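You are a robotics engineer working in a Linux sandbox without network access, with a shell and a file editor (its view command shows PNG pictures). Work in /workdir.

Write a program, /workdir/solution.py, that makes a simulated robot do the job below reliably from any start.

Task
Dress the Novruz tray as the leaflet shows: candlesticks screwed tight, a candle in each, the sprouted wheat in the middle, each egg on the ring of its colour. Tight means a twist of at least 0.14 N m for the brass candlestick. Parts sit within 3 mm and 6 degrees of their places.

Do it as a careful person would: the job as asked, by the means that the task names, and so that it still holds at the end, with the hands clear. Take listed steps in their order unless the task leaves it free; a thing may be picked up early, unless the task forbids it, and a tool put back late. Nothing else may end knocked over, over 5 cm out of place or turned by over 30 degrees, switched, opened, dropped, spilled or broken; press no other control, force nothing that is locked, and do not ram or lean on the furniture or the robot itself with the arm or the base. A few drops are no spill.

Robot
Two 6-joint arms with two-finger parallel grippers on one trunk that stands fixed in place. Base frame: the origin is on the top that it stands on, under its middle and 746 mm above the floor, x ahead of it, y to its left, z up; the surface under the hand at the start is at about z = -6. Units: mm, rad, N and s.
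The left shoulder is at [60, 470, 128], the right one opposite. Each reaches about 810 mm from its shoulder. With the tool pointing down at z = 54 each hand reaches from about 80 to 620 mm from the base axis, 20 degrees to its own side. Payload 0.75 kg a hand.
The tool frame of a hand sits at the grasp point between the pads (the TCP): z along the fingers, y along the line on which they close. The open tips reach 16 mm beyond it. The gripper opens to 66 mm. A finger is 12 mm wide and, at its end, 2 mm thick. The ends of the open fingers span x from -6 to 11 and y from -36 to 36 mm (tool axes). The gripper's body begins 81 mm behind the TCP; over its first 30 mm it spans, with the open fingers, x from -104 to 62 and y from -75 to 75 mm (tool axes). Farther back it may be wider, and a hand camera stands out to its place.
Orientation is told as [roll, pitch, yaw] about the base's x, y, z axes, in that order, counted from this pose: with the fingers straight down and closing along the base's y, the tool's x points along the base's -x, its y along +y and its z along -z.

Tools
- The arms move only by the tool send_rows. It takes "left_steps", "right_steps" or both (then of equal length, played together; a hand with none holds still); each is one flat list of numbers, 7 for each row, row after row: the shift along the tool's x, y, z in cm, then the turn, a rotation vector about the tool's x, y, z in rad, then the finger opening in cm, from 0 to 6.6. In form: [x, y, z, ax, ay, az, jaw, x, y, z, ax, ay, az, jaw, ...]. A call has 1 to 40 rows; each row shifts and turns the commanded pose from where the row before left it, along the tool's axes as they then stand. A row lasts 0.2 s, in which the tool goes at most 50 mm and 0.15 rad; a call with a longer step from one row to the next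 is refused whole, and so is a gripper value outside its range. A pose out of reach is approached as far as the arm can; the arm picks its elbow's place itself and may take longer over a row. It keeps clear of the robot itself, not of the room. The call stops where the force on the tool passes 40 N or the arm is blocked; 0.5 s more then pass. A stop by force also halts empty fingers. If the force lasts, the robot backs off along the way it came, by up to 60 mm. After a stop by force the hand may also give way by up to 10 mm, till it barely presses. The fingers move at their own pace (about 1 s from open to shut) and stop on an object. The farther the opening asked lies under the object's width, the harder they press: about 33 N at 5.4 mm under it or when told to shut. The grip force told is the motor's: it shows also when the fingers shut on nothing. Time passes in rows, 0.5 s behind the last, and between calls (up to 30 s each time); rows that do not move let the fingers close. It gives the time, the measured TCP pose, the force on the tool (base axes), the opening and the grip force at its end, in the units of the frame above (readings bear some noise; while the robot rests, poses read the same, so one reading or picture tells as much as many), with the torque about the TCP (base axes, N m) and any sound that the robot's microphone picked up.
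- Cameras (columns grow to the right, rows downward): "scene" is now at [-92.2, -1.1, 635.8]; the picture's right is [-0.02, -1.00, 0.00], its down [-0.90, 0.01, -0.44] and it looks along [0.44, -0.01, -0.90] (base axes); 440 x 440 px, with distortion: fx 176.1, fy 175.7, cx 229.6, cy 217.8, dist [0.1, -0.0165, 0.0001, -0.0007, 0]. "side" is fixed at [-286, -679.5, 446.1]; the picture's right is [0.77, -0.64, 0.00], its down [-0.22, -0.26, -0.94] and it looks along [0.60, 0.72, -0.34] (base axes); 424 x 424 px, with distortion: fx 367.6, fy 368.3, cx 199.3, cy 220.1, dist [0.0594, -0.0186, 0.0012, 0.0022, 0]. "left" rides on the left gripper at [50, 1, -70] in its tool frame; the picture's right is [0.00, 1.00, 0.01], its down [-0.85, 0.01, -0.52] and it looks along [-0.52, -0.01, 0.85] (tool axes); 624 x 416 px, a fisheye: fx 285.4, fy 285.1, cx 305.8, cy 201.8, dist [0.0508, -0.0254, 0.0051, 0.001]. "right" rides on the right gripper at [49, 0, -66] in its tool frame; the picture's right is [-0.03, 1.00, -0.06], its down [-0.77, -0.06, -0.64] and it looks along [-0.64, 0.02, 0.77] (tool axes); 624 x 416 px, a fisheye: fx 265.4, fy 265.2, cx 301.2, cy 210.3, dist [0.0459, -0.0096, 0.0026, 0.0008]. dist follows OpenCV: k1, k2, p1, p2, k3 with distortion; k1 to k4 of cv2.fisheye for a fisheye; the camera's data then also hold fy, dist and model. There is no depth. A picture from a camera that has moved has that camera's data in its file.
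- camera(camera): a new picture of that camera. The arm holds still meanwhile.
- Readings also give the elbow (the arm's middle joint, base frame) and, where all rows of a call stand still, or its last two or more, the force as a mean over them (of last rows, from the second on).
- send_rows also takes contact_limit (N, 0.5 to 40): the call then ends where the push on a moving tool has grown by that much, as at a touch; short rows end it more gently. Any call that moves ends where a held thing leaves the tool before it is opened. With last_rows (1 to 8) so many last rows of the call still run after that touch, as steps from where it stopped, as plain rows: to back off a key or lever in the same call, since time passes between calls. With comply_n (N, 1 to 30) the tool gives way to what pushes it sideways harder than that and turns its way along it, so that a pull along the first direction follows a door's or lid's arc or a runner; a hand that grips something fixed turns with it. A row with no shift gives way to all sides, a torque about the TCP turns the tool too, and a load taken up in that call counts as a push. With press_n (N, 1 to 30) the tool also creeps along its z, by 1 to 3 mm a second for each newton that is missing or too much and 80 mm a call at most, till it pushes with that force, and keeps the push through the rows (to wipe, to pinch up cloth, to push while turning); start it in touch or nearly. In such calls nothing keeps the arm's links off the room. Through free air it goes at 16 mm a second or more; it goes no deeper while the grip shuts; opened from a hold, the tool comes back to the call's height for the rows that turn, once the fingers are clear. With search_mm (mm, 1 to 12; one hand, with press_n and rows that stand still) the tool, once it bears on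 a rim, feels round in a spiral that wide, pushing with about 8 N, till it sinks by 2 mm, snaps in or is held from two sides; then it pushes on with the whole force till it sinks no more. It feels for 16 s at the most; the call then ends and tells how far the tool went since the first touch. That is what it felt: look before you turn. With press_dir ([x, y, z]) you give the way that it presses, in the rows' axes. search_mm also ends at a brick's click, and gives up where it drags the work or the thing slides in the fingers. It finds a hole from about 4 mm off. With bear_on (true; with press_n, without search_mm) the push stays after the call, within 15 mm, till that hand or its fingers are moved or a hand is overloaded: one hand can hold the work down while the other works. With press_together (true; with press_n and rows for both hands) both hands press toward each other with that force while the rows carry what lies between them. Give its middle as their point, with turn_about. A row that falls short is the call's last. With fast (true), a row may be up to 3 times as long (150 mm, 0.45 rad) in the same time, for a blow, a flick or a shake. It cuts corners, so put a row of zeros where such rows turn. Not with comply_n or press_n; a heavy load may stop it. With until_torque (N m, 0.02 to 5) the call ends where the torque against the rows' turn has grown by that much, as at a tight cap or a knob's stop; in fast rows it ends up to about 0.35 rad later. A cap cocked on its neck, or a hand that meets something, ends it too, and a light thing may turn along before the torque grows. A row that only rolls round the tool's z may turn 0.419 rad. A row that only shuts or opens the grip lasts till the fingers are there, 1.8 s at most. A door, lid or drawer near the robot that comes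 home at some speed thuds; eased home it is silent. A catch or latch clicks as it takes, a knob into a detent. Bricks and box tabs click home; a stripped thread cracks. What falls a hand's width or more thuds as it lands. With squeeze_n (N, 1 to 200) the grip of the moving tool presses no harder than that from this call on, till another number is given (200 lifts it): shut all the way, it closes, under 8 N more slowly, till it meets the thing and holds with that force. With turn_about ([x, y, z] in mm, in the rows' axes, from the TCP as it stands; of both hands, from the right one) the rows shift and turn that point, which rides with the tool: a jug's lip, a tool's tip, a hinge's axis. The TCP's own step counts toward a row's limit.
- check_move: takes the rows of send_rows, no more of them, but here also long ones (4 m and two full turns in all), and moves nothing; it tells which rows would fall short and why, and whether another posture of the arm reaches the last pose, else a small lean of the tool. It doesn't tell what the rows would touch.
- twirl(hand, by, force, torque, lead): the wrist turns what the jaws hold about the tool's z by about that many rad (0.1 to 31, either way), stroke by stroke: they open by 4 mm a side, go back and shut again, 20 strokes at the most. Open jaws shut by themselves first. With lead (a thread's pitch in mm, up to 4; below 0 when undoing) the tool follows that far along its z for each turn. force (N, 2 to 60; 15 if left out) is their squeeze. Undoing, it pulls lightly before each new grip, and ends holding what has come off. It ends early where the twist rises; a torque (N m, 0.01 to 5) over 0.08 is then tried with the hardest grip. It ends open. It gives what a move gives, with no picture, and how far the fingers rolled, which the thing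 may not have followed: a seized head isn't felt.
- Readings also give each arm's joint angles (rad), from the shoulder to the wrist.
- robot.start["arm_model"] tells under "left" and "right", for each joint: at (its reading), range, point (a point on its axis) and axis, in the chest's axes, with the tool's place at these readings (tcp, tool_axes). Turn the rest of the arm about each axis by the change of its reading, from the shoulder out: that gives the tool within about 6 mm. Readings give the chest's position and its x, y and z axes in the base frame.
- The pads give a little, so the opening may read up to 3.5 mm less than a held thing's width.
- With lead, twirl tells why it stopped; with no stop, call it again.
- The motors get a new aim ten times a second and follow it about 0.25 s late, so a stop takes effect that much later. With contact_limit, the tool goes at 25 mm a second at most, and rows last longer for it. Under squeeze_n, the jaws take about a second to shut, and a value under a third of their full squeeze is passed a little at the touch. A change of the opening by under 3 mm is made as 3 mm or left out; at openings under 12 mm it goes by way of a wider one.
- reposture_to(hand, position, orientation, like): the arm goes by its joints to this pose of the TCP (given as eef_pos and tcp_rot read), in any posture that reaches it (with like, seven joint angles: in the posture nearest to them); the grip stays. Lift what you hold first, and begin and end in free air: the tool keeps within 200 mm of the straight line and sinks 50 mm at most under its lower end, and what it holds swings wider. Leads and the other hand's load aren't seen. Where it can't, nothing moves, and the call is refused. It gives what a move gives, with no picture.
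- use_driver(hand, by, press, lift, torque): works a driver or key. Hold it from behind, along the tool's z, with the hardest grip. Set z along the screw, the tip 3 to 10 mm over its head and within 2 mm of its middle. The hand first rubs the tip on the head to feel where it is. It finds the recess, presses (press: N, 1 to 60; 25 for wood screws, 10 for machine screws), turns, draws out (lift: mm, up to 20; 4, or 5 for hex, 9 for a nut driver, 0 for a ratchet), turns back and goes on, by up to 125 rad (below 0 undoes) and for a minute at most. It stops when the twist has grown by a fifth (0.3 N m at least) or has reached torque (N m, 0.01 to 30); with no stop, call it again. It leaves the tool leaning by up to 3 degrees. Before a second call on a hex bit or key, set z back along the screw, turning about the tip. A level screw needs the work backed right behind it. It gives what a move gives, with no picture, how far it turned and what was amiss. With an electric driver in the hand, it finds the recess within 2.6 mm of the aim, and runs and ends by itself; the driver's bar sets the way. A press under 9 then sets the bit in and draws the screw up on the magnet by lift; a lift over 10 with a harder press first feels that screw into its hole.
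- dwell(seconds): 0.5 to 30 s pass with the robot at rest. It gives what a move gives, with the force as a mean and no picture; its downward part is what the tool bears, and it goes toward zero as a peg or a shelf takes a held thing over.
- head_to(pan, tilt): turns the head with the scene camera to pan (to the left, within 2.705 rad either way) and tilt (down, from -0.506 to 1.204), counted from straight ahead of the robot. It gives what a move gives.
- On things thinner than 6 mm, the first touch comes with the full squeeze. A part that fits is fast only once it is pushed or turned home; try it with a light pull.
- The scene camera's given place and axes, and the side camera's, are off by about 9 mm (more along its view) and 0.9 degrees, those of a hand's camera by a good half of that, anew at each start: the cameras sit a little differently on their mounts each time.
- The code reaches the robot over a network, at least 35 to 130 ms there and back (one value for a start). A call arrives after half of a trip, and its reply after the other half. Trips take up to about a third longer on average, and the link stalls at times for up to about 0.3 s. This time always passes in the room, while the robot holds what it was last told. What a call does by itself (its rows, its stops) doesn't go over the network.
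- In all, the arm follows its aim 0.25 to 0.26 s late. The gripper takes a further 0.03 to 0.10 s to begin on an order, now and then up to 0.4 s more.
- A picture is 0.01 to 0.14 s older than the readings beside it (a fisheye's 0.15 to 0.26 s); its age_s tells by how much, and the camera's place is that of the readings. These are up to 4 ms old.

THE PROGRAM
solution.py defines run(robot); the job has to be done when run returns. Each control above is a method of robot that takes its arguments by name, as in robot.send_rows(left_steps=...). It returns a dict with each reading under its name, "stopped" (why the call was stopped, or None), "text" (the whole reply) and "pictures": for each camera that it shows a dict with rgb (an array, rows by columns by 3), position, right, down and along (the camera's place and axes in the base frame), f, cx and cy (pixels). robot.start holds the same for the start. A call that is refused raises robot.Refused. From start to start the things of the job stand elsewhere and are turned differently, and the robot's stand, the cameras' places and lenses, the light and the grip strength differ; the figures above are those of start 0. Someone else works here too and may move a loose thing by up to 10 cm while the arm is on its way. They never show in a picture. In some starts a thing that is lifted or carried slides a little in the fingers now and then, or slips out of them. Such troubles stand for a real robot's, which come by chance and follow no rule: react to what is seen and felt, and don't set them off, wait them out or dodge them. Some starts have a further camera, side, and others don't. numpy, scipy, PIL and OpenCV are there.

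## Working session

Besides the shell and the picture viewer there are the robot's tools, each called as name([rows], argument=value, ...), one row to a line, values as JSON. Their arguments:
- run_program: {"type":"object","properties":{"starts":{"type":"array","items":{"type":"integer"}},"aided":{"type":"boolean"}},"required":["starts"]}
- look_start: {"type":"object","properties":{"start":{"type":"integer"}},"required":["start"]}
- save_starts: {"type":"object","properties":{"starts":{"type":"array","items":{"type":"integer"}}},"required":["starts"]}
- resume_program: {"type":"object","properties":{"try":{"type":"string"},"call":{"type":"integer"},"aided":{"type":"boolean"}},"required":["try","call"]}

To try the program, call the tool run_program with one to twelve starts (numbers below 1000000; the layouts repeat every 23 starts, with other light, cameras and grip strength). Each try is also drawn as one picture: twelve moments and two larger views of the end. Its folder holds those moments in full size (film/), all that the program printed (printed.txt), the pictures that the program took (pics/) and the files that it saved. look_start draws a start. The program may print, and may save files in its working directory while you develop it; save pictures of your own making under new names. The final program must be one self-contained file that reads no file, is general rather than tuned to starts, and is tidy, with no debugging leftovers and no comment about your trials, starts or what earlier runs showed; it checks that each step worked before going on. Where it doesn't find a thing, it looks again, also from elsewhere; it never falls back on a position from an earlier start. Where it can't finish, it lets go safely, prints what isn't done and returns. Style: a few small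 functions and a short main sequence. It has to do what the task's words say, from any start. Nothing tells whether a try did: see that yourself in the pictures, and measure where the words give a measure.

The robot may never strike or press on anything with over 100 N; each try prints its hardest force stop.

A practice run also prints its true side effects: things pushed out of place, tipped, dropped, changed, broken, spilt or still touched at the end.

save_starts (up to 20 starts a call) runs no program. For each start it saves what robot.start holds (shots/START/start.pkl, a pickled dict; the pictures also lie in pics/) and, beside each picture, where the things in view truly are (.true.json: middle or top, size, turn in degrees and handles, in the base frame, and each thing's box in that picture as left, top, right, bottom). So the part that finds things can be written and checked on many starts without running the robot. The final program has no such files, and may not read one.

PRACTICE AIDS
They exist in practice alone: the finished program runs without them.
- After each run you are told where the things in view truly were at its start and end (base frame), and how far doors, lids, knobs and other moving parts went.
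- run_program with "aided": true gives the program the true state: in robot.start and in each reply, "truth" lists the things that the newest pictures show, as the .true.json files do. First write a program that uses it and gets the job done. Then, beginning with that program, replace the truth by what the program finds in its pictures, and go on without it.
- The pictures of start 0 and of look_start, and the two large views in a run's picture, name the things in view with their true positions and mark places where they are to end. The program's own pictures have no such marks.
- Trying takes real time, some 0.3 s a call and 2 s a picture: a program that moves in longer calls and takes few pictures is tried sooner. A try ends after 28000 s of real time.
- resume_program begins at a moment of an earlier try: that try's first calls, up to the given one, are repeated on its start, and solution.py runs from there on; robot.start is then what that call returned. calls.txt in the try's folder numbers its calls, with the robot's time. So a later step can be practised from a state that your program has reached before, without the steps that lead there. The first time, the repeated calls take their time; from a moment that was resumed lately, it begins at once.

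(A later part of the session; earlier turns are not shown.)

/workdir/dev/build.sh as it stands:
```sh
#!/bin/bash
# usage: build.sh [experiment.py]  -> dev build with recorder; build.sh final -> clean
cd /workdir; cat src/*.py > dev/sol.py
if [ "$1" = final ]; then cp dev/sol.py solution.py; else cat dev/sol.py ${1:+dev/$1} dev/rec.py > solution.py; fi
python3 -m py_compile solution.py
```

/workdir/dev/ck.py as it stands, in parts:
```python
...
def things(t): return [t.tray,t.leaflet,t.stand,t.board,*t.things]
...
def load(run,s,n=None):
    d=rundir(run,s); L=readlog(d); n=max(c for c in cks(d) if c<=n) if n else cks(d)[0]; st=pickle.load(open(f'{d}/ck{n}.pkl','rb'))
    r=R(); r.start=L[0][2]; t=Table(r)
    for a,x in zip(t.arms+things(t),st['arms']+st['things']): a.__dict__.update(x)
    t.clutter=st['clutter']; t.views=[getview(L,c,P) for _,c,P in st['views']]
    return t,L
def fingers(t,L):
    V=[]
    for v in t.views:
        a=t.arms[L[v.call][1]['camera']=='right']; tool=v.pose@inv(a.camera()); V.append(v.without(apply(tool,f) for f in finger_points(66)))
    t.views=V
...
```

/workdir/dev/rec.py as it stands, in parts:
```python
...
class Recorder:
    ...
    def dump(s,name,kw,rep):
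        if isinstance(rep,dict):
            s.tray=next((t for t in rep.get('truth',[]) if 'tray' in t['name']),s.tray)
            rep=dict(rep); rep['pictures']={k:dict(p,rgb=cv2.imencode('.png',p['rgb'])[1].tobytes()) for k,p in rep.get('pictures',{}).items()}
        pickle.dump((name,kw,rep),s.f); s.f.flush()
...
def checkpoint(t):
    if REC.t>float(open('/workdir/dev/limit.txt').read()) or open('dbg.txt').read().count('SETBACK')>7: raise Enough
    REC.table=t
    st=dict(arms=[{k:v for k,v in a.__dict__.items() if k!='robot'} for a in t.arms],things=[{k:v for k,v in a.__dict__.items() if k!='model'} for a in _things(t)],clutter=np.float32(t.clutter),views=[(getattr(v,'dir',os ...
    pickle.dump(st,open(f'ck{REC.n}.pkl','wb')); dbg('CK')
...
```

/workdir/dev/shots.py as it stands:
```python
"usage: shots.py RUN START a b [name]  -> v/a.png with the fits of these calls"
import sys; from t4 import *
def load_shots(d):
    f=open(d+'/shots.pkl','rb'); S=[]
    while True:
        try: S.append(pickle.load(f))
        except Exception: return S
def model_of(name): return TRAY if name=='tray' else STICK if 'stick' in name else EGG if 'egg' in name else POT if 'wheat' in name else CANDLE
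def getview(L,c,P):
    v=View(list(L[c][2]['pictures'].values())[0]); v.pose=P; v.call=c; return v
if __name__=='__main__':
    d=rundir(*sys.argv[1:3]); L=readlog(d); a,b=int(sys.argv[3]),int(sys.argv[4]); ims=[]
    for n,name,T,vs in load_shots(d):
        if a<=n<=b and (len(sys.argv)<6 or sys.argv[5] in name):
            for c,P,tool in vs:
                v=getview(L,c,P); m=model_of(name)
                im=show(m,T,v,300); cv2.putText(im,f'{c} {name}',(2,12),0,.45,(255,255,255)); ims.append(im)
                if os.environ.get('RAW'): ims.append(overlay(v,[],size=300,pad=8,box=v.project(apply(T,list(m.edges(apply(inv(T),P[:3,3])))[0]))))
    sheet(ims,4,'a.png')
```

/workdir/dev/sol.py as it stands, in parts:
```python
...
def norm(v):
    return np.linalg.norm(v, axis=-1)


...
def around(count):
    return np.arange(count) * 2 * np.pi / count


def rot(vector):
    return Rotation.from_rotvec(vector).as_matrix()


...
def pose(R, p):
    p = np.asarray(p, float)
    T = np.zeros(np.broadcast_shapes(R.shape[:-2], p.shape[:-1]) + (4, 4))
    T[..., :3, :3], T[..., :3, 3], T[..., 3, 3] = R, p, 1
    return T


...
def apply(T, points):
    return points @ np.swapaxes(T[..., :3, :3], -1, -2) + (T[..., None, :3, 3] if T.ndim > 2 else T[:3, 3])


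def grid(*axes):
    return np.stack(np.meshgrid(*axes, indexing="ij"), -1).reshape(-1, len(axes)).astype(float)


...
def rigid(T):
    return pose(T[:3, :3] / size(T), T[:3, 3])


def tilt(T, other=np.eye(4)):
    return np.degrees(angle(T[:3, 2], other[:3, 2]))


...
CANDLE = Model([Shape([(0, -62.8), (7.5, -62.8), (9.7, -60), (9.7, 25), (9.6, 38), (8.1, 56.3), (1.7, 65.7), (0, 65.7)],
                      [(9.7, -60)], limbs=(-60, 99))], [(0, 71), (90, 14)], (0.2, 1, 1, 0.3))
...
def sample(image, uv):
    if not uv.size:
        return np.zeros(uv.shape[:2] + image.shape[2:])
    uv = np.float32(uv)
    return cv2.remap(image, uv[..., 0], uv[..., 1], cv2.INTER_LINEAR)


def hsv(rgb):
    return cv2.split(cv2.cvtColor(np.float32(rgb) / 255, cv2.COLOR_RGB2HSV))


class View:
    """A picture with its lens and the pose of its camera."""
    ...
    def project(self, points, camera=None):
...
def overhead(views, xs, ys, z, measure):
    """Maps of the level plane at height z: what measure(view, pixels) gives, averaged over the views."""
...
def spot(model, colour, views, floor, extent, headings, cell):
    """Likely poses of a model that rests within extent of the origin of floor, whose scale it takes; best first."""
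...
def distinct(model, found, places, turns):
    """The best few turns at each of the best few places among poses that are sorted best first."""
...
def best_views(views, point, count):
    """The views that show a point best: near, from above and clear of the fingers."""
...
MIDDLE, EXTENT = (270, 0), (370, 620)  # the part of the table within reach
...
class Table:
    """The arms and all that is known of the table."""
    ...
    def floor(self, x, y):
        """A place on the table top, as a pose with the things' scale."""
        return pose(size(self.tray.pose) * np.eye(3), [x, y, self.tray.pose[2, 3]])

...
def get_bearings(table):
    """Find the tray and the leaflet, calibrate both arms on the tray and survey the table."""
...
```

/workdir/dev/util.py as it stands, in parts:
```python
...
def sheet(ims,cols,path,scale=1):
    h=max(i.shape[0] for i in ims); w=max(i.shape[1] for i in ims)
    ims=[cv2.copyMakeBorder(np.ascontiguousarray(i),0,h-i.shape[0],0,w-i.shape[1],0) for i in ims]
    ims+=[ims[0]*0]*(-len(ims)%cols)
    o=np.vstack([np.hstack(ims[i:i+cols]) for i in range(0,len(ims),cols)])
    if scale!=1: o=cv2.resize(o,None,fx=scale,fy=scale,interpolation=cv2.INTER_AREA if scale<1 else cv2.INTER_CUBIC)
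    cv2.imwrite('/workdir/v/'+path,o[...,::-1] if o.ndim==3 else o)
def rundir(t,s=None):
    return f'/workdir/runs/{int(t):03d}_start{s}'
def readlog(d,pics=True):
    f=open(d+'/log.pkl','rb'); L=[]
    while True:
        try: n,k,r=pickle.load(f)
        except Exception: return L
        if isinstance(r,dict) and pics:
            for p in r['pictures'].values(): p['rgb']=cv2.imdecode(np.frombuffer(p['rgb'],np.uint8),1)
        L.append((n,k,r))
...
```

run_program(starts=[12,13,14,16,17,18,20,21], aided=true)

```text
start 12: the program crashed; ended at 135 s after 75 calls; force stops 0; side effects: none; picture: runs/020_start12/film.png
truly, at the start (base frame, mm): copper novruz tray middle [237.0, 15.0, 4.0], turned 77.0 degrees; green dyed egg middle [184.0, 382.0, 16.0], turned 134.0 degrees; blue dyed egg middle [319.0, 216.0, 25.0], turned 142.0 degrees; yellow dyed egg middle [345.0, 295.0, 25.0], turned 125.0 degrees; red dyed egg middle [425.0, 139.0, 16.0], turned -36.0 degrees; red novruz candle middle [406.0, -211.0, 69.0], turned -70.0 degrees; red novruz candle middle [405.0, -275.0, 69.0], turned -50.0 degrees; pot of sprouted wheat middle [428.0, -340.0, 55.0], turned -97.0 degrees; brass candlestick middle [293.0, -197.0, 24.0], turned -110.0 degrees; brass candlestick middle [352.0, -283.0, 24.0], turned 93.0 degrees; egg stand middle [316.0, 289.0, 4.0], turned -80.0 degrees; candle board middle [341.0, -268.0, 12.0], turned -91.0 degrees; leaflet middle [562.0, -66.0, 126.0], turned -84.0 degrees; blue jeans middle [393.0, 540.0, 28.0], its own corners (two of the hem, then the upper outer ends) [[561.0, 598.0, 17.0], [417.0, 641.0, 19.0], [310.0, 638.0, -4.0], [366.0, 542.0, 0.0]], the middle of its top edge [307.0, 554.0,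 -5.0], 24% lying open
truly, at the end (base frame, mm): copper novruz tray middle [237.0, 15.0, 4.0], turned 77.0 degrees; green dyed egg middle [184.0, 382.0, 16.0], turned 134.0 degrees; blue dyed egg middle [319.0, 216.0, 25.0], turned 142.0 degrees; yellow dyed egg middle [345.0, 295.0, 25.0], turned 125.0 degrees; red dyed egg middle [425.0, 139.0, 16.0], turned -36.0 degrees; red novruz candle middle [406.0, -211.0, 69.0], turned -70.0 degrees; red novruz candle middle [405.0, -275.0, 69.0], turned -50.0 degrees; pot of sprouted wheat middle [428.0, -340.0, 55.0], turned -97.0 degrees; brass candlestick middle [293.0, -197.0, 24.0], turned -110.0 degrees; brass candlestick middle [352.0, -283.0, 24.0], turned 93.0 degrees; candle board middle [341.0, -268.0, 12.0], turned -91.0 degrees; leaflet middle [562.0, -66.0, 126.0], turned -84.0 degrees; blue jeans middle [393.0, 540.0, 28.0], its own corners (two of the hem, then the upper outer ends) [[561.0, 598.0, 17.0], [417.0, 641.0, 19.0], [310.0, 638.0, -4.0], [366.0, 542.0, 0.0]], the middle of its top edge [307.0, 554.0, -5.0], 24% lying open; egg stand middle [316.0, 289.0, 4.0], turned -80.0 degrees; tin of metal polish middle [612.0, -431.0, 25.0], turned -54.0 degrees; yellow t-shirt middle [422.0, -517.0, 29.0], its own corners (two of the hem, then the upper outer ends) [[425.0, -437.0, -5.0], [445.0, -512.0, -5.0], [324.0, -536.0, -6.0], [493.0, -455.0, -4.0]], the middle of its top edge [371.0, -610.0, -5.0], 17% lying open
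Traceback (most recent call last):
  File "solution.py", line 1581, in run
    else: _run(REC)
          ~~~~^^^^^
  File "solution.py", line 1509, in run
    dress_tray(table)
    ~~~~~~~~~~^^^^^^^
  File "solution.py", line 1500, in dress_tray
    trouble = bring(table, thing, place)
  File "solution.py", line 1459, in bring
    checkpoint(table)
    ~~~~~~~~~~^^^^^^^
  File "solution.py", line 1563, in checkpoint
    pickle.dump(st,open(f'ck{REC.n}.pkl','wb')); dbg('CK')
    ~~~~~~~~~~~^^^^^^^^^^^^^^^^^^^^^^^^^^^^^^^^
_pickle.PicklingError: Can't pickle <class '<run_path>.Arm'>: import of module '<run_path>' failed

start 13: the program crashed; ended at 140 s after 79 calls; force stops 0; side effects: none; picture: runs/020_start13/film.png
truly, at the start (base frame, mm): copper novruz tray middle [234.0, -34.0, 6.0], turned -178.0 degrees; green dyed egg middle [146.0, 357.0, 17.0], turned 19.0 degrees; blue dyed egg middle [297.0, 120.0, 17.0], turned 101.0 degrees; yellow dyed egg middle [343.0, 368.0, 26.0], turned 141.0 degrees; red dyed egg middle [397.0, 224.0, 26.0], turned 91.0 degrees; red novruz candle middle [419.0, -173.0, 70.0], turned 145.0 degrees; red novruz candle middle [443.0, -232.0, 70.0], turned 120.0 degrees; pot of sprouted wheat middle [476.0, -280.0, 56.0], turned 103.0 degrees; brass candlestick middle [343.0, -206.0, 25.0], turned -157.0 degrees; brass candlestick middle [384.0, -318.0, 25.0], turned 162.0 degrees; yellow t-shirt middle [484.0, -490.0, 31.0], its own corners (two of the hem, then the upper outer ends) [[482.0, -410.0, -3.0], [506.0, -483.0, -4.0], [387.0, -515.0, -4.0], [551.0, -424.0, -2.0]], the middle of its top edge [439.0, -586.0, -3.0], 17% lying open; egg stand middle [334.0, 305.0, 6.0], turned -100.0 degrees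; leaflet middle [602.0, 64.0, 128.0], turned -83.0 degrees; candle board middle [383.0, -250.0, 13.0], turned -68.0 degrees; spool of red ribbon middle [657.0, -493.0, 28.0], turned -89.0 degrees; tin of metal polish middle [741.0, -430.0, 26.0], turned -94.0 degrees
truly, at the end (base frame, mm): copper novruz tray middle [234.0, -34.0, 6.0], turned -178.0 degrees; green dyed egg middle [146.0, 357.0, 17.0], turned 19.0 degrees; blue dyed egg middle [297.0, 120.0, 17.0], turned 101.0 degrees; yellow dyed egg middle [343.0, 368.0, 26.0], turned 141.0 degrees; red dyed egg middle [397.0, 224.0, 26.0], turned 91.0 degrees; red novruz candle middle [419.0, -173.0, 70.0], turned 145.0 degrees; red novruz candle middle [443.0, -232.0, 70.0], turned 120.0 degrees; pot of sprouted wheat middle [476.0, -280.0, 56.0], turned 103.0 degrees; brass candlestick middle [343.0, -206.0, 25.0], turned -157.0 degrees; brass candlestick middle [384.0, -318.0, 25.0], turned 162.0 degrees; yellow t-shirt middle [484.0, -490.0, 31.0], its own corners (two of the hem, then the upper outer ends) [[482.0, -410.0, -3.0], [506.0, -483.0, -4.0], [387.0, -515.0, -4.0], [551.0, -424.0, -2.0]], the middle of its top edge [439.0, -586.0, -3.0], 17% lying open; blue jeans middle [388.0, 563.0, 29.0], its own corners (two of the hem, then the upper outer ends) [[552.0, 632.0, 19.0], [405.0, 666.0, 21.0], [299.0, 655.0, -3.0], [360.0, 563.0, 2.0]], the middle of its top edge [301.0, 572.0, -3.0], 24% lying open; spool of red ribbon middle [657.0, -493.0, 28.0], turned -89.0 degrees; candle board middle [383.0, -250.0, 13.0], turned -68.0 degrees; egg stand middle [334.0, 305.0, 6.0], turned -100.0 degrees; tin of metal polish middle [741.0, -430.0, 26.0], turned -94.0 degrees
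Traceback (most recent call last):
  File "solution.py", line 1581, in run
    else: _run(REC)
          ~~~~^^^^^
  File "solution.py", line 1509, in run
    dress_tray(table)
    ~~~~~~~~~~^^^^^^^
  File "solution.py", line 1500, in dress_tray
    trouble = bring(table, thing, place)
  File "solution.py", line 1459, in bring
    checkpoint(table)
    ~~~~~~~~~~^^^^^^^
  File "solution.py", line 1563, in checkpoint
    pickle.dump(st,open(f'ck{REC.n}.pkl','wb')); dbg('CK')
    ~~~~~~~~~~~^^^^^^^^^^^^^^^^^^^^^^^^^^^^^^^^
_pickle.PicklingError: Can't pickle <class '<run_path>.Arm'>: import of module '<run_path>' failed

start 14: the program crashed; ended at 92 s after 67 calls; force stops 0; side effects: none; picture: runs/020_start14/film.png
truly, at the start (base frame, mm): copper novruz tray middle [343.0, -53.0, 9.0], turned -91.0 degrees; green dyed egg middle [288.0, 107.0, 19.0], turned -146.0 degrees; blue dyed egg middle [375.0, 347.0, 19.0], turned 88.0 degrees; yellow dyed egg middle [342.0, 276.0, 37.0], turned 30.0 degrees; red dyed egg middle [364.0, 136.0, 20.0], turned -144.0 degrees; red novruz candle middle [426.0, -239.0, 69.0], turned 167.0 degrees; red novruz candle middle [437.0, -298.0, 69.0], turned -106.0 degrees; pot of sprouted wheat middle [428.0, -355.0, 56.0], turned -74.0 degrees; brass candlestick middle [204.0, -231.0, 18.0], turned -143.0 degrees; brass candlestick middle [340.0, -357.0, 27.0], turned -111.0 degrees; egg stand middle [307.0, 232.0, 8.0], turned -83.0 degrees; candle board middle [377.0, -304.0, 15.0], turned -80.0 degrees; leaflet middle [592.0, 47.0, 131.0], turned -85.0 degrees; blue jeans middle [369.0, 482.0, 33.0], its own corners (two of the hem, then the upper outer ends) [[531.0, 554.0, 22.0], [384.0, 585.0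, 24.0], [277.0, 573.0, 1.0], [341.0, 482.0, 5.0]], the middle of its top edge [282.0, 489.0, 0.0], 24% lying open
truly, at the end (base frame, mm): copper novruz tray middle [343.0, -53.0, 9.0], turned -91.0 degrees; green dyed egg middle [288.0, 107.0, 19.0], turned -146.0 degrees; blue dyed egg middle [375.0, 347.0, 19.0], turned 88.0 degrees; yellow dyed egg middle [342.0, 276.0, 37.0], turned 30.0 degrees; red dyed egg middle [364.0, 136.0, 20.0], turned -144.0 degrees; red novruz candle middle [426.0, -239.0, 69.0], turned 167.0 degrees; red novruz candle middle [437.0, -298.0, 69.0], turned -106.0 degrees; pot of sprouted wheat middle [428.0, -355.0, 56.0], turned -74.0 degrees; brass candlestick middle [204.0, -231.0, 18.0], turned -143.0 degrees; brass candlestick middle [340.0, -357.0, 27.0], turned -111.0 degrees; blue jeans middle [369.0, 482.0, 33.0], its own corners (two of the hem, then the upper outer ends) [[531.0, 554.0, 22.0], [384.0, 585.0, 24.0], [277.0, 573.0, 1.0], [341.0, 482.0, 5.0]], the middle of its top edge [282.0, 489.0, 0.0], 24% lying open; egg stand middle [307.0, 232.0, 8.0], turned -83.0 degrees; candle board middle [377.0, -304.0, 15.0], turned -80.0 degrees
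Traceback (most recent call last):
  File "solution.py", line 1581, in run
    else: _run(REC)
          ~~~~^^^^^
  File "solution.py", line 1509, in run
    dress_tray(table)
    ~~~~~~~~~~^^^^^^^
  File "solution.py", line 1500, in dress_tray
    trouble = bring(table, thing, place)
  File "solution.py", line 1459, in bring
    checkpoint(table)
    ~~~~~~~~~~^^^^^^^
  File "solution.py", line 1563, in checkpoint
    pickle.dump(st,open(f'ck{REC.n}.pkl','wb')); dbg('CK')
    ~~~~~~~~~~~^^^^^^^^^^^^^^^^^^^^^^^^^^^^^^^^
_pickle.PicklingError: Can't pickle <class '<run_path>.Arm'>: import of module '<run_path>' failed

start 16: the program crashed; ended at 273 s after 161 calls; force stops 0; side effects: none; picture: runs/020_start16/film.png
truly, at the start (base frame, mm): copper novruz tray middle [292.0, 99.0, 7.0], turned -93.0 degrees; green dyed egg middle [316.0, 426.0, 37.0], turned -22.0 degrees; blue dyed egg middle [250.0, 262.0, 19.0], turned -89.0 degrees; yellow dyed egg middle [231.0, 413.0, 38.0], turned -128.0 degrees; red dyed egg middle [430.0, 398.0, 18.0], turned 20.0 degrees; red novruz candle middle [383.0, -121.0, 72.0], turned -32.0 degrees; red novruz candle middle [385.0, -186.0, 72.0], turned -56.0 degrees; pot of sprouted wheat middle [371.0, -275.0, 58.0], turned -87.0 degrees; brass candlestick middle [233.0, -277.0, 24.0], turned -155.0 degrees; brass candlestick middle [215.0, -91.0, 24.0], turned 159.0 degrees; candle board middle [320.0, -182.0, 14.0], turned -88.0 degrees; leaflet middle [593.0, 168.0, 129.0], turned -86.0 degrees; egg stand middle [279.0, 377.0, 7.0], turned -82.0 degrees; yellow t-shirt middle [427.0, -435.0, 32.0], its own corners (two of the hem, then the upper outer ends) [[427.0, -354.0, -2.0], [449.0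, -429.0, -3.0], [329.0, -457.0, -3.0], [496.0, -371.0, -1.0]], the middle of its top edge [379.0, -529.0, -2.0], 17% lying open; tin of metal polish middle [667.0, -304.0, 28.0], turned -76.0 degrees; blue jeans middle [366.0, 621.0, 30.0], its own corners (two of the hem, then the upper outer ends) [[532.0, 684.0, 20.0], [386.0, 723.0, 22.0], [280.0, 716.0, -2.0], [339.0, 622.0, 3.0]], the middle of its top edge [280.0, 632.0, -2.0], 24% lying open
truly, at the end (base frame, mm): copper novruz tray middle [292.0, 99.0, 7.0], turned -93.0 degrees; green dyed egg middle [316.0, 426.0, 37.0], turned -22.0 degrees; blue dyed egg middle [250.0, 262.0, 19.0], turned -89.0 degrees; yellow dyed egg middle [231.0, 413.0, 38.0], turned -128.0 degrees; red dyed egg middle [430.0, 398.0, 18.0], turned 20.0 degrees; red novruz candle middle [383.0, -121.0, 72.0], turned -32.0 degrees; red novruz candle middle [385.0, -186.0, 72.0], turned -56.0 degrees; pot of sprouted wheat middle [371.0, -275.0, 58.0], turned -87.0 degrees; brass candlestick middle [233.0, -277.0, 24.0], turned -155.0 degrees; brass candlestick middle [215.0, -91.0, 24.0], turned 159.0 degrees; blue jeans middle [366.0, 621.0, 30.0], its own corners (two of the hem, then the upper outer ends) [[532.0, 684.0, 20.0], [386.0, 723.0, 22.0], [280.0, 716.0, -2.0], [339.0, 622.0, 3.0]], the middle of its top edge [280.0, 632.0, -2.0], 24% lying open; egg stand middle [279.0, 377.0, 7.0], turned -82.0 degrees; candle board middle [320.0, -182.0, 14.0], turned -88.0 degrees; leaflet middle [593.0, 168.0, 129.0], turned -86.0 degrees
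Traceback (most recent call last):
  File "solution.py", line 1581, in run
    else: _run(REC)
          ~~~~^^^^^
  File "solution.py", line 1509, in run
    dress_tray(table)
    ~~~~~~~~~~^^^^^^^
  File "solution.py", line 1500, in dress_tray
    trouble = bring(table, thing, place)
  File "solution.py", line 1459, in bring
    checkpoint(table)
    ~~~~~~~~~~^^^^^^^
  File "solution.py", line 1563, in checkpoint
    pickle.dump(st,open(f'ck{REC.n}.pkl','wb')); dbg('CK')
    ~~~~~~~~~~~^^^^^^^^^^^^^^^^^^^^^^^^^^^^^^^^
_pickle.PicklingError: Can't pickle <class '<run_path>.Arm'>: import of module '<run_path>' failed

start 17: the program crashed; ended at 136 s after 71 calls; force stops 0; side effects: none; picture: runs/020_start17/film.png
truly, at the start (base frame, mm): copper novruz tray middle [288.0, 42.0, 0.0], turned -92.0 degrees; green dyed egg middle [253.0, 410.0, 11.0], turned 179.0 degrees; blue dyed egg middle [208.0, 293.0, 10.0], turned 126.0 degrees; yellow dyed egg middle [432.0, 338.0, 10.0], turned 62.0 degrees; red dyed egg middle [353.0, 267.0, 26.0], turned -96.0 degrees; red novruz candle middle [348.0, -177.0, 56.0], turned 119.0 degrees; red novruz candle middle [342.0, -233.0, 56.0], turned 6.0 degrees; pot of sprouted wheat middle [283.0, -307.0, 44.0], turned -160.0 degrees; brass candlestick middle [299.0, -178.0, 17.0], turned -21.0 degrees; brass candlestick middle [162.0, -266.0, 9.0], turned -159.0 degrees; egg stand middle [319.0, 308.0, 0.0], turned -95.0 degrees; leaflet middle [562.0, 31.0, 123.0], turned -87.0 degrees; candle board middle [288.0, -223.0, 6.0], turned -96.0 degrees; blue jeans middle [443.0, 563.0, 25.0], its own corners (two of the hem, then the upper outer ends) [[617.0, 602.0, 14.0], [478.0, 661.0, 16.0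], [372.0, 670.0, -7.0], [416.0, 568.0, -3.0]], the middle of its top edge [359.0, 587.0, -8.0], 24% lying open
truly, at the end (base frame, mm): copper novruz tray middle [288.0, 42.0, 0.0], turned -92.0 degrees; green dyed egg middle [253.0, 410.0, 11.0], turned 179.0 degrees; blue dyed egg middle [208.0, 293.0, 10.0], turned 126.0 degrees; yellow dyed egg middle [432.0, 338.0, 10.0], turned 62.0 degrees; red dyed egg middle [353.0, 267.0, 26.0], turned -96.0 degrees; red novruz candle middle [348.0, -177.0, 56.0], turned 119.0 degrees; red novruz candle middle [342.0, -233.0, 56.0], turned 6.0 degrees; pot of sprouted wheat middle [283.0, -307.0, 44.0], turned -160.0 degrees; brass candlestick middle [299.0, -178.0, 17.0], turned -21.0 degrees; brass candlestick middle [162.0, -266.0, 9.0], turned -159.0 degrees; candle board middle [288.0, -223.0, 6.0], turned -96.0 degrees; blue jeans middle [443.0, 563.0, 25.0], its own corners (two of the hem, then the upper outer ends) [[617.0, 602.0, 14.0], [478.0, 661.0, 16.0], [372.0, 670.0, -7.0], [416.0, 568.0, -3.0]], the middle of its top edge [359.0, 587.0, -8.0], 24% lying open; egg stand middle [319.0, 308.0, 0.0], turned -95.0 degrees; yellow t-shirt middle [352.0, -491.0, 26.0], its own corners (two of the hem, then the upper outer ends) [[363.0, -411.0, -8.0], [375.0, -488.0, -8.0], [252.0, -498.0, -9.0], [430.0, -437.0, -7.0]], the middle of its top edge [291.0, -577.0, -8.0], 17% lying open; tin of metal polish middle [559.0, -403.0, 18.0], turned -51.0 degrees; leaflet middle [562.0, 31.0, 123.0], turned -87.0 degrees
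Traceback (most recent call last):
  File "solution.py", line 1581, in run
    else: _run(REC)
          ~~~~^^^^^
  File "solution.py", line 1509, in run
    dress_tray(table)
    ~~~~~~~~~~^^^^^^^
  File "solution.py", line 1500, in dress_tray
    trouble = bring(table, thing, place)
  File "solution.py", line 1459, in bring
    checkpoint(table)
    ~~~~~~~~~~^^^^^^^
  File "solution.py", line 1563, in checkpoint
    pickle.dump(st,open(f'ck{REC.n}.pkl','wb')); dbg('CK')
    ~~~~~~~~~~~^^^^^^^^^^^^^^^^^^^^^^^^^^^^^^^^
_pickle.PicklingError: Can't pickle <class '<run_path>.Arm'>: import of module '<run_path>' failed

start 18: the program crashed; ended at 128 s after 76 calls; force stops 0; side effects: none; picture: runs/020_start18/film.png
truly, at the start (base frame, mm): copper novruz tray middle [253.0, 77.0, 4.0], turned -101.0 degrees; green dyed egg middle [229.0, 337.0, 26.0], turned 175.0 degrees; blue dyed egg middle [225.0, 454.0, 16.0], turned 121.0 degrees; yellow dyed egg middle [419.0, 424.0, 16.0], turned 4.0 degrees; red dyed egg middle [379.0, 288.0, 24.0], turned 35.0 degrees; red novruz candle middle [313.0, -141.0, 69.0], turned 28.0 degrees; red novruz candle middle [307.0, -205.0, 69.0], turned -68.0 degrees; pot of sprouted wheat middle [188.0, -141.0, 55.0], turned -157.0 degrees; brass candlestick middle [311.0, -74.0, 15.0], turned 106.0 degrees; brass candlestick middle [134.0, -264.0, 21.0], turned 162.0 degrees; leaflet middle [542.0, 22.0, 126.0], turned -89.0 degrees; egg stand middle [284.0, 349.0, 4.0], turned -78.0 degrees; candle board middle [244.0, -194.0, 12.0], turned -95.0 degrees; blue jeans middle [386.0, 594.0, 28.0], its own corners (two of the hem, then the upper outer ends) [[558.0, 639.0, 18.0], [417.0, 693.0, 20.0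], [310.0, 698.0, -4.0], [358.0, 598.0, 0.0]], the middle of its top edge [301.0, 615.0, -5.0], 24% lying open
truly, at the end (base frame, mm): copper novruz tray middle [253.0, 77.0, 4.0], turned -101.0 degrees; green dyed egg middle [229.0, 337.0, 26.0], turned 175.0 degrees; blue dyed egg middle [225.0, 454.0, 16.0], turned 121.0 degrees; yellow dyed egg middle [419.0, 424.0, 16.0], turned 4.0 degrees; red dyed egg middle [379.0, 288.0, 24.0], turned 35.0 degrees; red novruz candle middle [313.0, -141.0, 69.0], turned 28.0 degrees; red novruz candle middle [307.0, -205.0, 69.0], turned -68.0 degrees; pot of sprouted wheat middle [188.0, -141.0, 55.0], turned -157.0 degrees; brass candlestick middle [311.0, -74.0, 15.0], turned 106.0 degrees; brass candlestick middle [134.0, -264.0, 21.0], turned 162.0 degrees; candle board middle [244.0, -194.0, 12.0], turned -95.0 degrees; blue jeans middle [386.0, 594.0, 28.0], its own corners (two of the hem, then the upper outer ends) [[558.0, 639.0, 18.0], [417.0, 693.0, 20.0], [310.0, 698.0, -4.0], [358.0, 598.0, 0.0]], the middle of its top edge [301.0, 615.0, -5.0], 24% lying open; egg stand middle [284.0, 349.0, 4.0], turned -78.0 degrees; yellow t-shirt middle [329.0, -462.0, 29.0], its own corners (two of the hem, then the upper outer ends) [[338.0, -382.0, -5.0], [352.0, -458.0, -5.0], [230.0, -473.0, -5.0], [406.0, -406.0, -3.0]], the middle of its top edge [271.0, -550.0, -5.0], 17% lying open
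Traceback (most recent call last):
  File "solution.py", line 1581, in run
    else: _run(REC)
          ~~~~^^^^^
  File "solution.py", line 1509, in run
    dress_tray(table)
    ~~~~~~~~~~^^^^^^^
  File "solution.py", line 1500, in dress_tray
    trouble = bring(table, thing, place)
  File "solution.py", line 1459, in bring
    checkpoint(table)
    ~~~~~~~~~~^^^^^^^
  File "solution.py", line 1563, in checkpoint
    pickle.dump(st,open(f'ck{REC.n}.pkl','wb')); dbg('CK')
    ~~~~~~~~~~~^^^^^^^^^^^^^^^^^^^^^^^^^^^^^^^^
_pickle.PicklingError: Can't pickle <class '<run_path>.Arm'>: import of module '<run_path>' failed

start 20: the program crashed; ended at 102 s after 69 calls; force stops 0; side effects: none; picture: runs/020_start20/film.png
truly, at the start (base frame, mm): copper novruz tray middle [343.0, -36.0, 5.0], turned -172.0 degrees; green dyed egg middle [199.0, 270.0, 16.0], turned -126.0 degrees; blue dyed egg middle [159.0, 198.0, 16.0], turned -137.0 degrees; yellow dyed egg middle [391.0, 305.0, 25.0], turned 11.0 degrees; red dyed egg middle [463.0, 207.0, 17.0], turned -25.0 degrees; red novruz candle middle [419.0, -231.0, 67.0], turned -120.0 degrees; red novruz candle middle [432.0, -291.0, 67.0], turned -124.0 degrees; pot of sprouted wheat middle [317.0, -409.0, 54.0], turned -2.0 degrees; brass candlestick middle [333.0, -314.0, 24.0], turned 144.0 degrees; brass candlestick middle [459.0, -358.0, 24.0], turned 74.0 degrees; candle board middle [371.0, -300.0, 12.0], turned -77.0 degrees; egg stand middle [313.0, 232.0, 5.0], turned -89.0 degrees; leaflet middle [600.0, -1.0, 127.0], turned -82.0 degrees; yellow t-shirt middle [489.0, -563.0, 30.0], its own corners (two of the hem, then the upper outer ends) [[485.0, -482.0, -4.0], [512.0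, -556.0, -4.0], [393.0, -589.0, -4.0], [556.0, -495.0, -2.0]], the middle of its top edge [447.0, -659.0, -4.0], 17% lying open; tin of metal polish middle [709.0, -428.0, 26.0], turned -46.0 degrees
truly, at the end (base frame, mm): copper novruz tray middle [343.0, -36.0, 5.0], turned -172.0 degrees; green dyed egg middle [199.0, 270.0, 16.0], turned -126.0 degrees; blue dyed egg middle [159.0, 198.0, 16.0], turned -137.0 degrees; yellow dyed egg middle [391.0, 305.0, 25.0], turned 11.0 degrees; red dyed egg middle [463.0, 207.0, 17.0], turned -25.0 degrees; red novruz candle middle [419.0, -231.0, 67.0], turned -120.0 degrees; red novruz candle middle [432.0, -291.0, 67.0], turned -124.0 degrees; pot of sprouted wheat middle [317.0, -409.0, 54.0], turned -2.0 degrees; brass candlestick middle [333.0, -314.0, 24.0], turned 144.0 degrees; brass candlestick middle [459.0, -358.0, 24.0], turned 74.0 degrees; blue jeans middle [374.0, 489.0, 29.0], its own corners (two of the hem, then the upper outer ends) [[537.0, 561.0, 19.0], [389.0, 592.0, 21.0], [283.0, 579.0, -3.0], [347.0, 489.0, 1.0]], the middle of its top edge [287.0, 496.0, -4.0], 24% lying open; egg stand middle [313.0, 232.0, 5.0], turned -89.0 degrees; candle board middle [371.0, -300.0, 12.0], turned -77.0 degrees
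Traceback (most recent call last):
  File "solution.py", line 1581, in run
    else: _run(REC)
          ~~~~^^^^^
  File "solution.py", line 1509, in run
    dress_tray(table)
    ~~~~~~~~~~^^^^^^^
  File "solution.py", line 1500, in dress_tray
    trouble = bring(table, thing, place)
  File "solution.py", line 1459, in bring
    checkpoint(table)
    ~~~~~~~~~~^^^^^^^
  File "solution.py", line 1563, in checkpoint
    pickle.dump(st,open(f'ck{REC.n}.pkl','wb')); dbg('CK')
    ~~~~~~~~~~~^^^^^^^^^^^^^^^^^^^^^^^^^^^^^^^^
_pickle.PicklingError: Can't pickle <class '<run_path>.Arm'>: import of module '<run_path>' failed

start 21: the program crashed; ended at 102 s after 69 calls; force stops 0; side effects: none; picture: runs/020_start21/film.png
truly, at the start (base frame, mm): copper novruz tray middle [293.0, 57.0, 9.0], turned -91.0 degrees; green dyed egg middle [339.0, 504.0, 20.0], turned -123.0 degrees; blue dyed egg middle [133.0, 220.0, 20.0], turned -123.0 degrees; yellow dyed egg middle [351.0, 264.0, 29.0], turned 162.0 degrees; red dyed egg middle [464.0, 283.0, 20.0], turned 41.0 degrees; red novruz candle middle [396.0, -171.0, 72.0], turned -54.0 degrees; red novruz candle middle [381.0, -231.0, 72.0], turned -125.0 degrees; pot of sprouted wheat middle [363.0, -299.0, 58.0], turned -103.0 degrees; brass candlestick middle [343.0, -141.0, 28.0], turned -68.0 degrees; brass candlestick middle [224.0, -266.0, 28.0], turned -74.0 degrees; candle board middle [322.0, -212.0, 16.0], turned -103.0 degrees; leaflet middle [578.0, -57.0, 131.0], turned -98.0 degrees; egg stand middle [355.0, 325.0, 9.0], turned -93.0 degrees; yellow t-shirt middle [386.0, -489.0, 34.0], its own corners (two of the hem, then the upper outer ends) [[397.0, -409.0, 0.0], [409.0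, -486.0, 0.0], [286.0, -498.0, -1.0], [463.0, -435.0, 1.0]], the middle of its top edge [326.0, -576.0, 0.0], 17% lying open
truly, at the end (base frame, mm): copper novruz tray middle [293.0, 57.0, 9.0], turned -91.0 degrees; green dyed egg middle [339.0, 504.0, 20.0], turned -123.0 degrees; blue dyed egg middle [133.0, 220.0, 20.0], turned -123.0 degrees; yellow dyed egg middle [351.0, 264.0, 29.0], turned 162.0 degrees; red dyed egg middle [464.0, 283.0, 20.0], turned 41.0 degrees; red novruz candle middle [396.0, -171.0, 72.0], turned -54.0 degrees; red novruz candle middle [381.0, -231.0, 72.0], turned -125.0 degrees; pot of sprouted wheat middle [363.0, -299.0, 58.0], turned -103.0 degrees; brass candlestick middle [343.0, -141.0, 28.0], turned -68.0 degrees; brass candlestick middle [224.0, -266.0, 28.0], turned -74.0 degrees; blue jeans middle [466.0, 566.0, 33.0], its own corners (two of the hem, then the upper outer ends) [[640.0, 606.0, 22.0], [500.0, 664.0, 24.0], [393.0, 671.0, 1.0], [439.0, 570.0, 5.0]], the middle of its top edge [382.0, 588.0, 0.0], 24% lying open; egg stand middle [355.0, 325.0, 9.0], turned -93.0 degrees; candle board middle [322.0, -212.0, 16.0], turned -103.0 degrees
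Traceback (most recent call last):
  File "solution.py", line 1581, in run
    else: _run(REC)
          ~~~~^^^^^
  File "solution.py", line 1509, in run
    dress_tray(table)
    ~~~~~~~~~~^^^^^^^
  File "solution.py", line 1500, in dress_tray
    trouble = bring(table, thing, place)
  File "solution.py", line 1459, in bring
    checkpoint(table)
    ~~~~~~~~~~^^^^^^^
  File "solution.py", line 1563, in checkpoint
    pickle.dump(st,open(f'ck{REC.n}.pkl','wb')); dbg('CK')
    ~~~~~~~~~~~^^^^^^^^^^^^^^^^^^^^^^^^^^^^^^^^
_pickle.PicklingError: Can't pickle <class '<run_path>.Arm'>: import of module '<run_path>' failed
```

```bash
cd /workdir && sed -i "s/if k!='robot'} for a in t.arms/if k not in('robot','partner')} for a in t.arms/" dev/rec.py && dev/build.sh; for s in 12 13 16 17 18; do echo == $s; grep -E "survey.*\[\(\[[^]]*\], 0\.[0-4]|inspect" runs/020_start$s/dbg.txt | cut -c1-190; done; cd dev; python3 shots.py 20 16 70 100
```

```text
== 12
[71 98s] survey sprouted wheat [([427.0, -341.0, 54.0], 0.28), ([188.0, 378.0, 56.0], 0.12), ([178.0, 71.0, 25.0], 0.08)] <err 5.9 -0.2 -0.3 tilt 0>
[75 134s] inspect sprouted wheat [ 420.9 -342.9   56.8] 0.31 0.66 <err -0.8 -2.2 2.2 tilt 0>
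== 13
[74 101s] survey sprouted wheat [([482.0, -281.0, 53.0], 0.3), ([150.0, 363.0, 46.0], 0.17), ([195.0, -97.0, 19.0], 0.04)] <err 8.4 -3.6 -2.6 tilt 0>
[79 139s] inspect sprouted wheat [ 475.4 -277.9   56.9] 0.97 0.51 <err 2.0 -0.4 1.5 tilt 0>
== 16
[74 98s] survey candle [([413.0, 403.0, 67.0], 0.16), ([574.0, -474.0, 22.0], 0.09), ([510.0, 224.0, 11.0], 0.06)] <err 32.0 521.4 -4.4 tilt 0>
[74 98s] survey candle [([574.0, -474.0, 22.0], 0.09), ([510.0, 224.0, 11.0], 0.06), ([156.0, 124.0, 7.0], 0.0)] <err 190.6 -290.2 -49.6 tilt 0>
[80 141s] inspect candle [450.1 366.4  14. ] 99.65 0.13 <err 69.4 484.9 -57.3 tilt 0>
[123 208s] inspect candle [ 587.1 -471.1   25.6] 98.5 0.02 <err 203.6 -287.7 -45.7 tilt 0>
== 17
[67 100s] survey sprouted wheat [([291.0, -317.0, 45.0], 0.31), ([260.0, 413.0, 39.0], 0.25), ([333.0, -8.0, 19.0], 0.13)] <err -2.4 -8.9 -0.4 tilt 0>
[71 136s] inspect sprouted wheat [ 293.2 -308.3   45.4] 0.12 0.63 <err -0.3 -0.5 -0.4 tilt 0>
== 18
[72 93s] survey candlestick [([134.0, -266.0, 15.0], 0.44), ([255.0, -433.0, 22.0], 0.27), ([313.0, 8.0, 27.0], 0.19)] <err 2.7 -1.1 -4.6 tilt 65>
[76 128s] inspect candlestick [ 136.  -268.    20.4] 67.3 0.54 <err 4.6 -3.3 1.0 tilt 65>
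```

View /workdir/v/a.png

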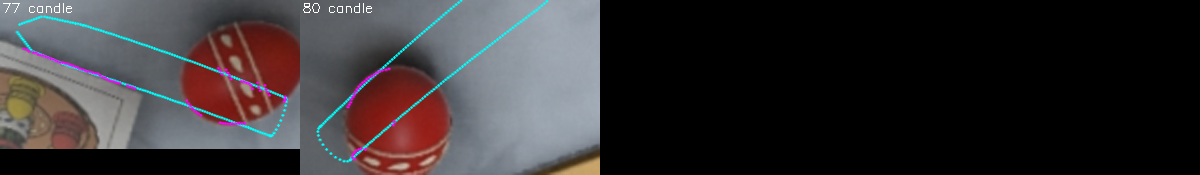

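```bash
cd /workdir/dev && cat > replay.py <<'E'
"replay a log up to the end of the first survey; caches a checkpoint ck1.pkl"
from ck import *
class Stop(Exception): pass
class Replay:
    class Refused(Exception): pass
    def __init__(s,L): s.L=L; s.n=0; s.start=L[0][2]
    def __getattr__(s,name):
        def call(**kw):
            s.n+=1; assert s.L[s.n][0]==name,(s.n,name,s.L[s.n][0]); return s.L[s.n][2]
        return call
def first_survey(run,s):
    d=rundir(run,s); L=readlog(d); r=Replay(L); t=Table(r)
    vi=View.__init__
    def vinit(v,p): vi(v,p); v.call=r.n
    View.__init__=vinit; keep=sol.take_stock
    def stop(t): raise Stop
    sol.take_stock=stop
    try: get_bearings(t)
    except Stop: pass
    View.__init__=vi; sol.take_stock=keep
    for p in glob.glob(d+'/ck*.pkl'):
        if os.path.getsize(p)<1000: os.remove(p)
    pickle.dump(dict(arms=[{k:v for k,v in a.__dict__.items() if k not in('robot','partner')} for a in t.arms],things=[{k:v for k,v in a.__dict__.items() if k!='model'} for a in things(t)],clutter=np.float32(t.clutter),views=[(d,v.call,v.pose) for v in t.views]),open(d+'/ck1.pkl','wb'))
if __name__=='__main__':
    for spec in sys.argv[1:]: first_survey(*map(int,spec.split(':')))
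E
(python3 replay.py 20:12 20:13 20:14 20:21 &) ; python3 replay.py 20:16 20:17 20:18 20:20; cat > t36.py <<'E'
from ck import *
t,L=load(20,16); fingers(t,L)
found = spot(CANDLE,'red',t.views,t.floor(*MIDDLE),EXTENT,around(24),2.0)
for g in distinct(CANDLE,found,30,5): print([(T[:3,3].round().tolist(),round(tilt(T))) for T in g[:1]],end=' ')
xs,ys=np.arange(-100,640,2.),np.arange(-620,620,2.); ims=[]
for z in (72,12):
    m=overhead(t.views,xs,ys,z,functools.partial(evidence,'red'))[2]; ims.append(np.uint8(np.dstack([m[::-1,::-1]*255]*3)))
sheet([v.rgb for v in best_views(t.views,np.array([383,-150,60]),4)]+ims,3,'a.png')
E
python3 t36.py
```

```text
[([422.0, -546.0, 10.0], 90)] [([396.0, -548.0, 10.0], 90)] [([574.0, -468.0, 72.0], 0)] [([410.0, 404.0, 72.0], 0)] [([164.0, 52.0, 10.0], 90)] [([154.0, 84.0, 10.0], 90)] [([180.0, 22.0, 10.0], 90)] [([498.0, 228.0, 72.0], 0)] [([154.0, 118.0, 10.0], 90)] [([202.0, -2.0, 10.0], 90)] [([372.0, 204.0, 10.0], 90)] [([396.0, 178.0, 10.0], 90)] [([364.0, -558.0, 10.0], 90)] [([346.0, 224.0, 10.0], 90)] [([266.0, -34.0, 10.0], 90)] [([412.0, 152.0, 10.0], 90)] [([234.0, -24.0, 10.0], 90)] [([248.0, -576.0, 10.0], 90)] [([392.0, 14.0, 10.0], 90)] [([276.0, -574.0, 10.0], 90)] [([302.0, -572.0, 10.0], 90)] [([458.0, -564.0, 10.0], 90)] [([-64.0, -260.0, 10.0], 90)] [([492.0, -562.0, 10.0], 90)] [([-66.0, -218.0, 10.0], 90)] [([164.0, 154.0, 10.0], 90)] [([306.0, 234.0, 10.0], 90)] [([474.0, -490.0, 10.0], 90)] [([368.0, -8.0, 10.0], 90)] [([236.0, 138.0, 10.0], 90)] 
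```

View /workdir/v/a.png

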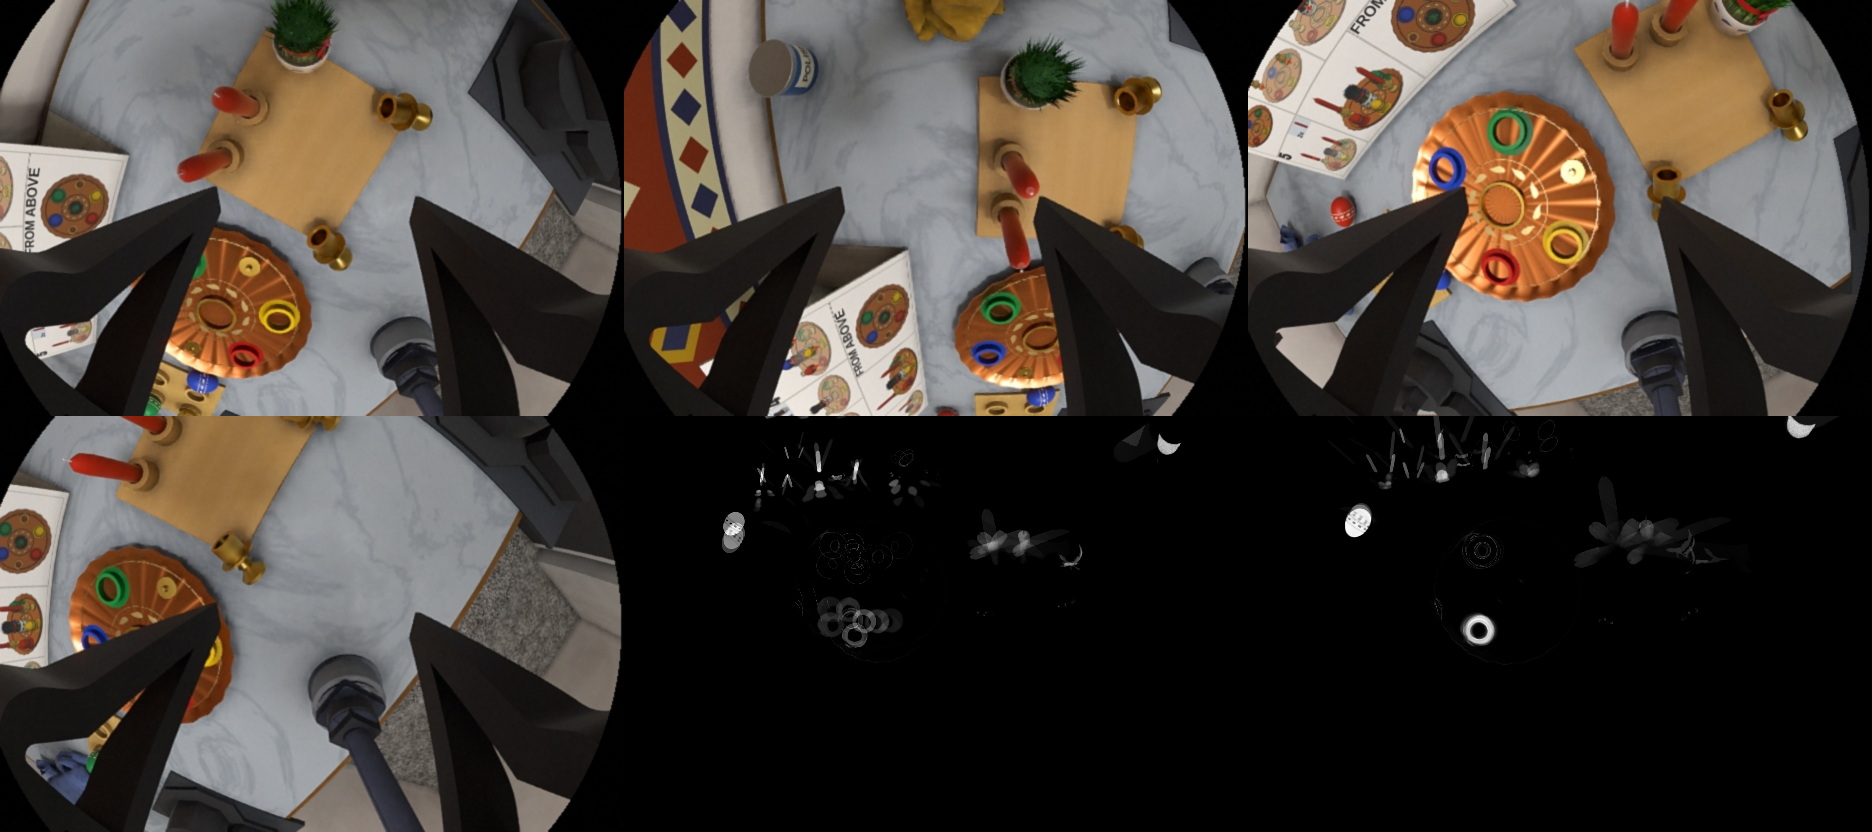

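```bash
cd /workdir/dev && ls ../shots | wc -l; cat > t41.py <<'E'
from ck import *
import json,collections
H=collections.defaultdict(list)
def add(v,truth,tag,G=np.eye(4)):
    for x in truth:
        if 'size' not in x: continue
        n=x['name']; c=np.array(x['centre'],float)
        if n.endswith('egg'): P=c+grid([-8,0,8],[-8,0,8],[-8,0,8]); k=n.split()[0]
        elif n.endswith('candle'): P=c+grid([-3,0,3],[-3,0,3],[0,15,30]); k='wax'
        elif n.endswith('stick'): P=c+grid([-6,0,6],[-6,0,6],[-6,0,6]); k='brass'
        elif n.endswith('wheat'): P=c+grid([-8,0,8],[-8,0,8],[28,34,40]); k='grass'
        else: continue
        uv=v.project(apply(G,P))[None]
        if sample(v.clear,uv).min()<3 or norm(c-v.pose[:3,3])>450: continue
        h,s,val=(a.ravel() for a in hsv(sample(v.rgb,uv))); 
        if k in('red','wax'): h=(h+180)%360-180
        H[k,tag].append([np.median(h),np.median(s),np.median(val)])
for run,ss in((18,(0,4,9,15,19,22)),(19,(1,2,3,5,6,7,8,11)),(20,(12,13,14,16,17,18,20,21))):
    for s in ss:
        t,L=load(run,s); fingers(t,L)
        tr=[x for x in L[0][2]['truth'] if 'tray' in x['name']][0]; G=rigid(t.tray.pose)@inv(pose(rot(Z*np.radians(tr['yaw'])),[*tr['centre'][:2],tr['foot_top_z'][0]]))
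        for v in t.views: add(v,L[0][2]['truth'],s,G)
for k in('red','wax','yellow','brass','green','grass','blue'):
    A=np.array([np.median(v,0) for (kk,s),v in H.items() if kk==k]); print(k,'h',np.sort(A[:,0]).round().astype(int).tolist(),'s',np.percentile(A[:,1],[0,50,100]).round(2),'v',np.percentile(A[:,2],[0,50,100]).round(2))
E
python3 t41.py
```

```text
26
red h [-8, -8, -5, -3, -2, -1, -1, -1, 1, 1, 1, 2, 3, 3, 4, 4, 4, 5, 5, 5, 6, 10] s [0.46 0.56 0.81] v [0.45 0.67 0.75]
wax h [-9, -6, -6, -6, -6, -5, -4, -4, -3, -2, -2, -2, -2, 0, 0, 1, 1, 1, 2, 4, 5, 9] s [0.7  0.76 0.84] v [0.37 0.48 0.58]
yellow h [35, 38, 39, 39, 40, 41, 42, 42, 44, 45, 46, 46, 47, 47, 47, 47, 48, 49, 49, 50, 51, 53] s [0.54 0.68 0.94] v [0.57 0.82 0.96]
brass h [30, 31, 31, 31, 31, 32, 33, 34, 34, 34, 35, 35, 35, 35, 36, 36, 37, 37, 37, 38, 38, 40] s [0.63 0.71 0.85] v [0.35 0.44 0.57]
green h [97, 109, 115, 118, 120, 122, 123, 126, 127, 128, 130, 132, 132, 134, 135, 136, 136, 136, 138, 139, 141, 142] s [0.32 0.43 0.72] v [0.34 0.54 0.63]
grass h [75, 93, 99, 102, 103, 104, 108, 109, 110, 110, 110, 111, 111, 113, 113, 114, 115, 115, 115, 117, 117, 118] s [0.37 0.54 0.73] v [0.13 0.2  0.51]
blue h [218, 220, 221, 224, 225, 225, 225, 226, 227, 227, 228, 228, 228, 228, 229, 229, 231, 231, 231, 233, 234, 247] s [0.31 0.54 0.7 ] v [0.47 0.65 0.82]
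```

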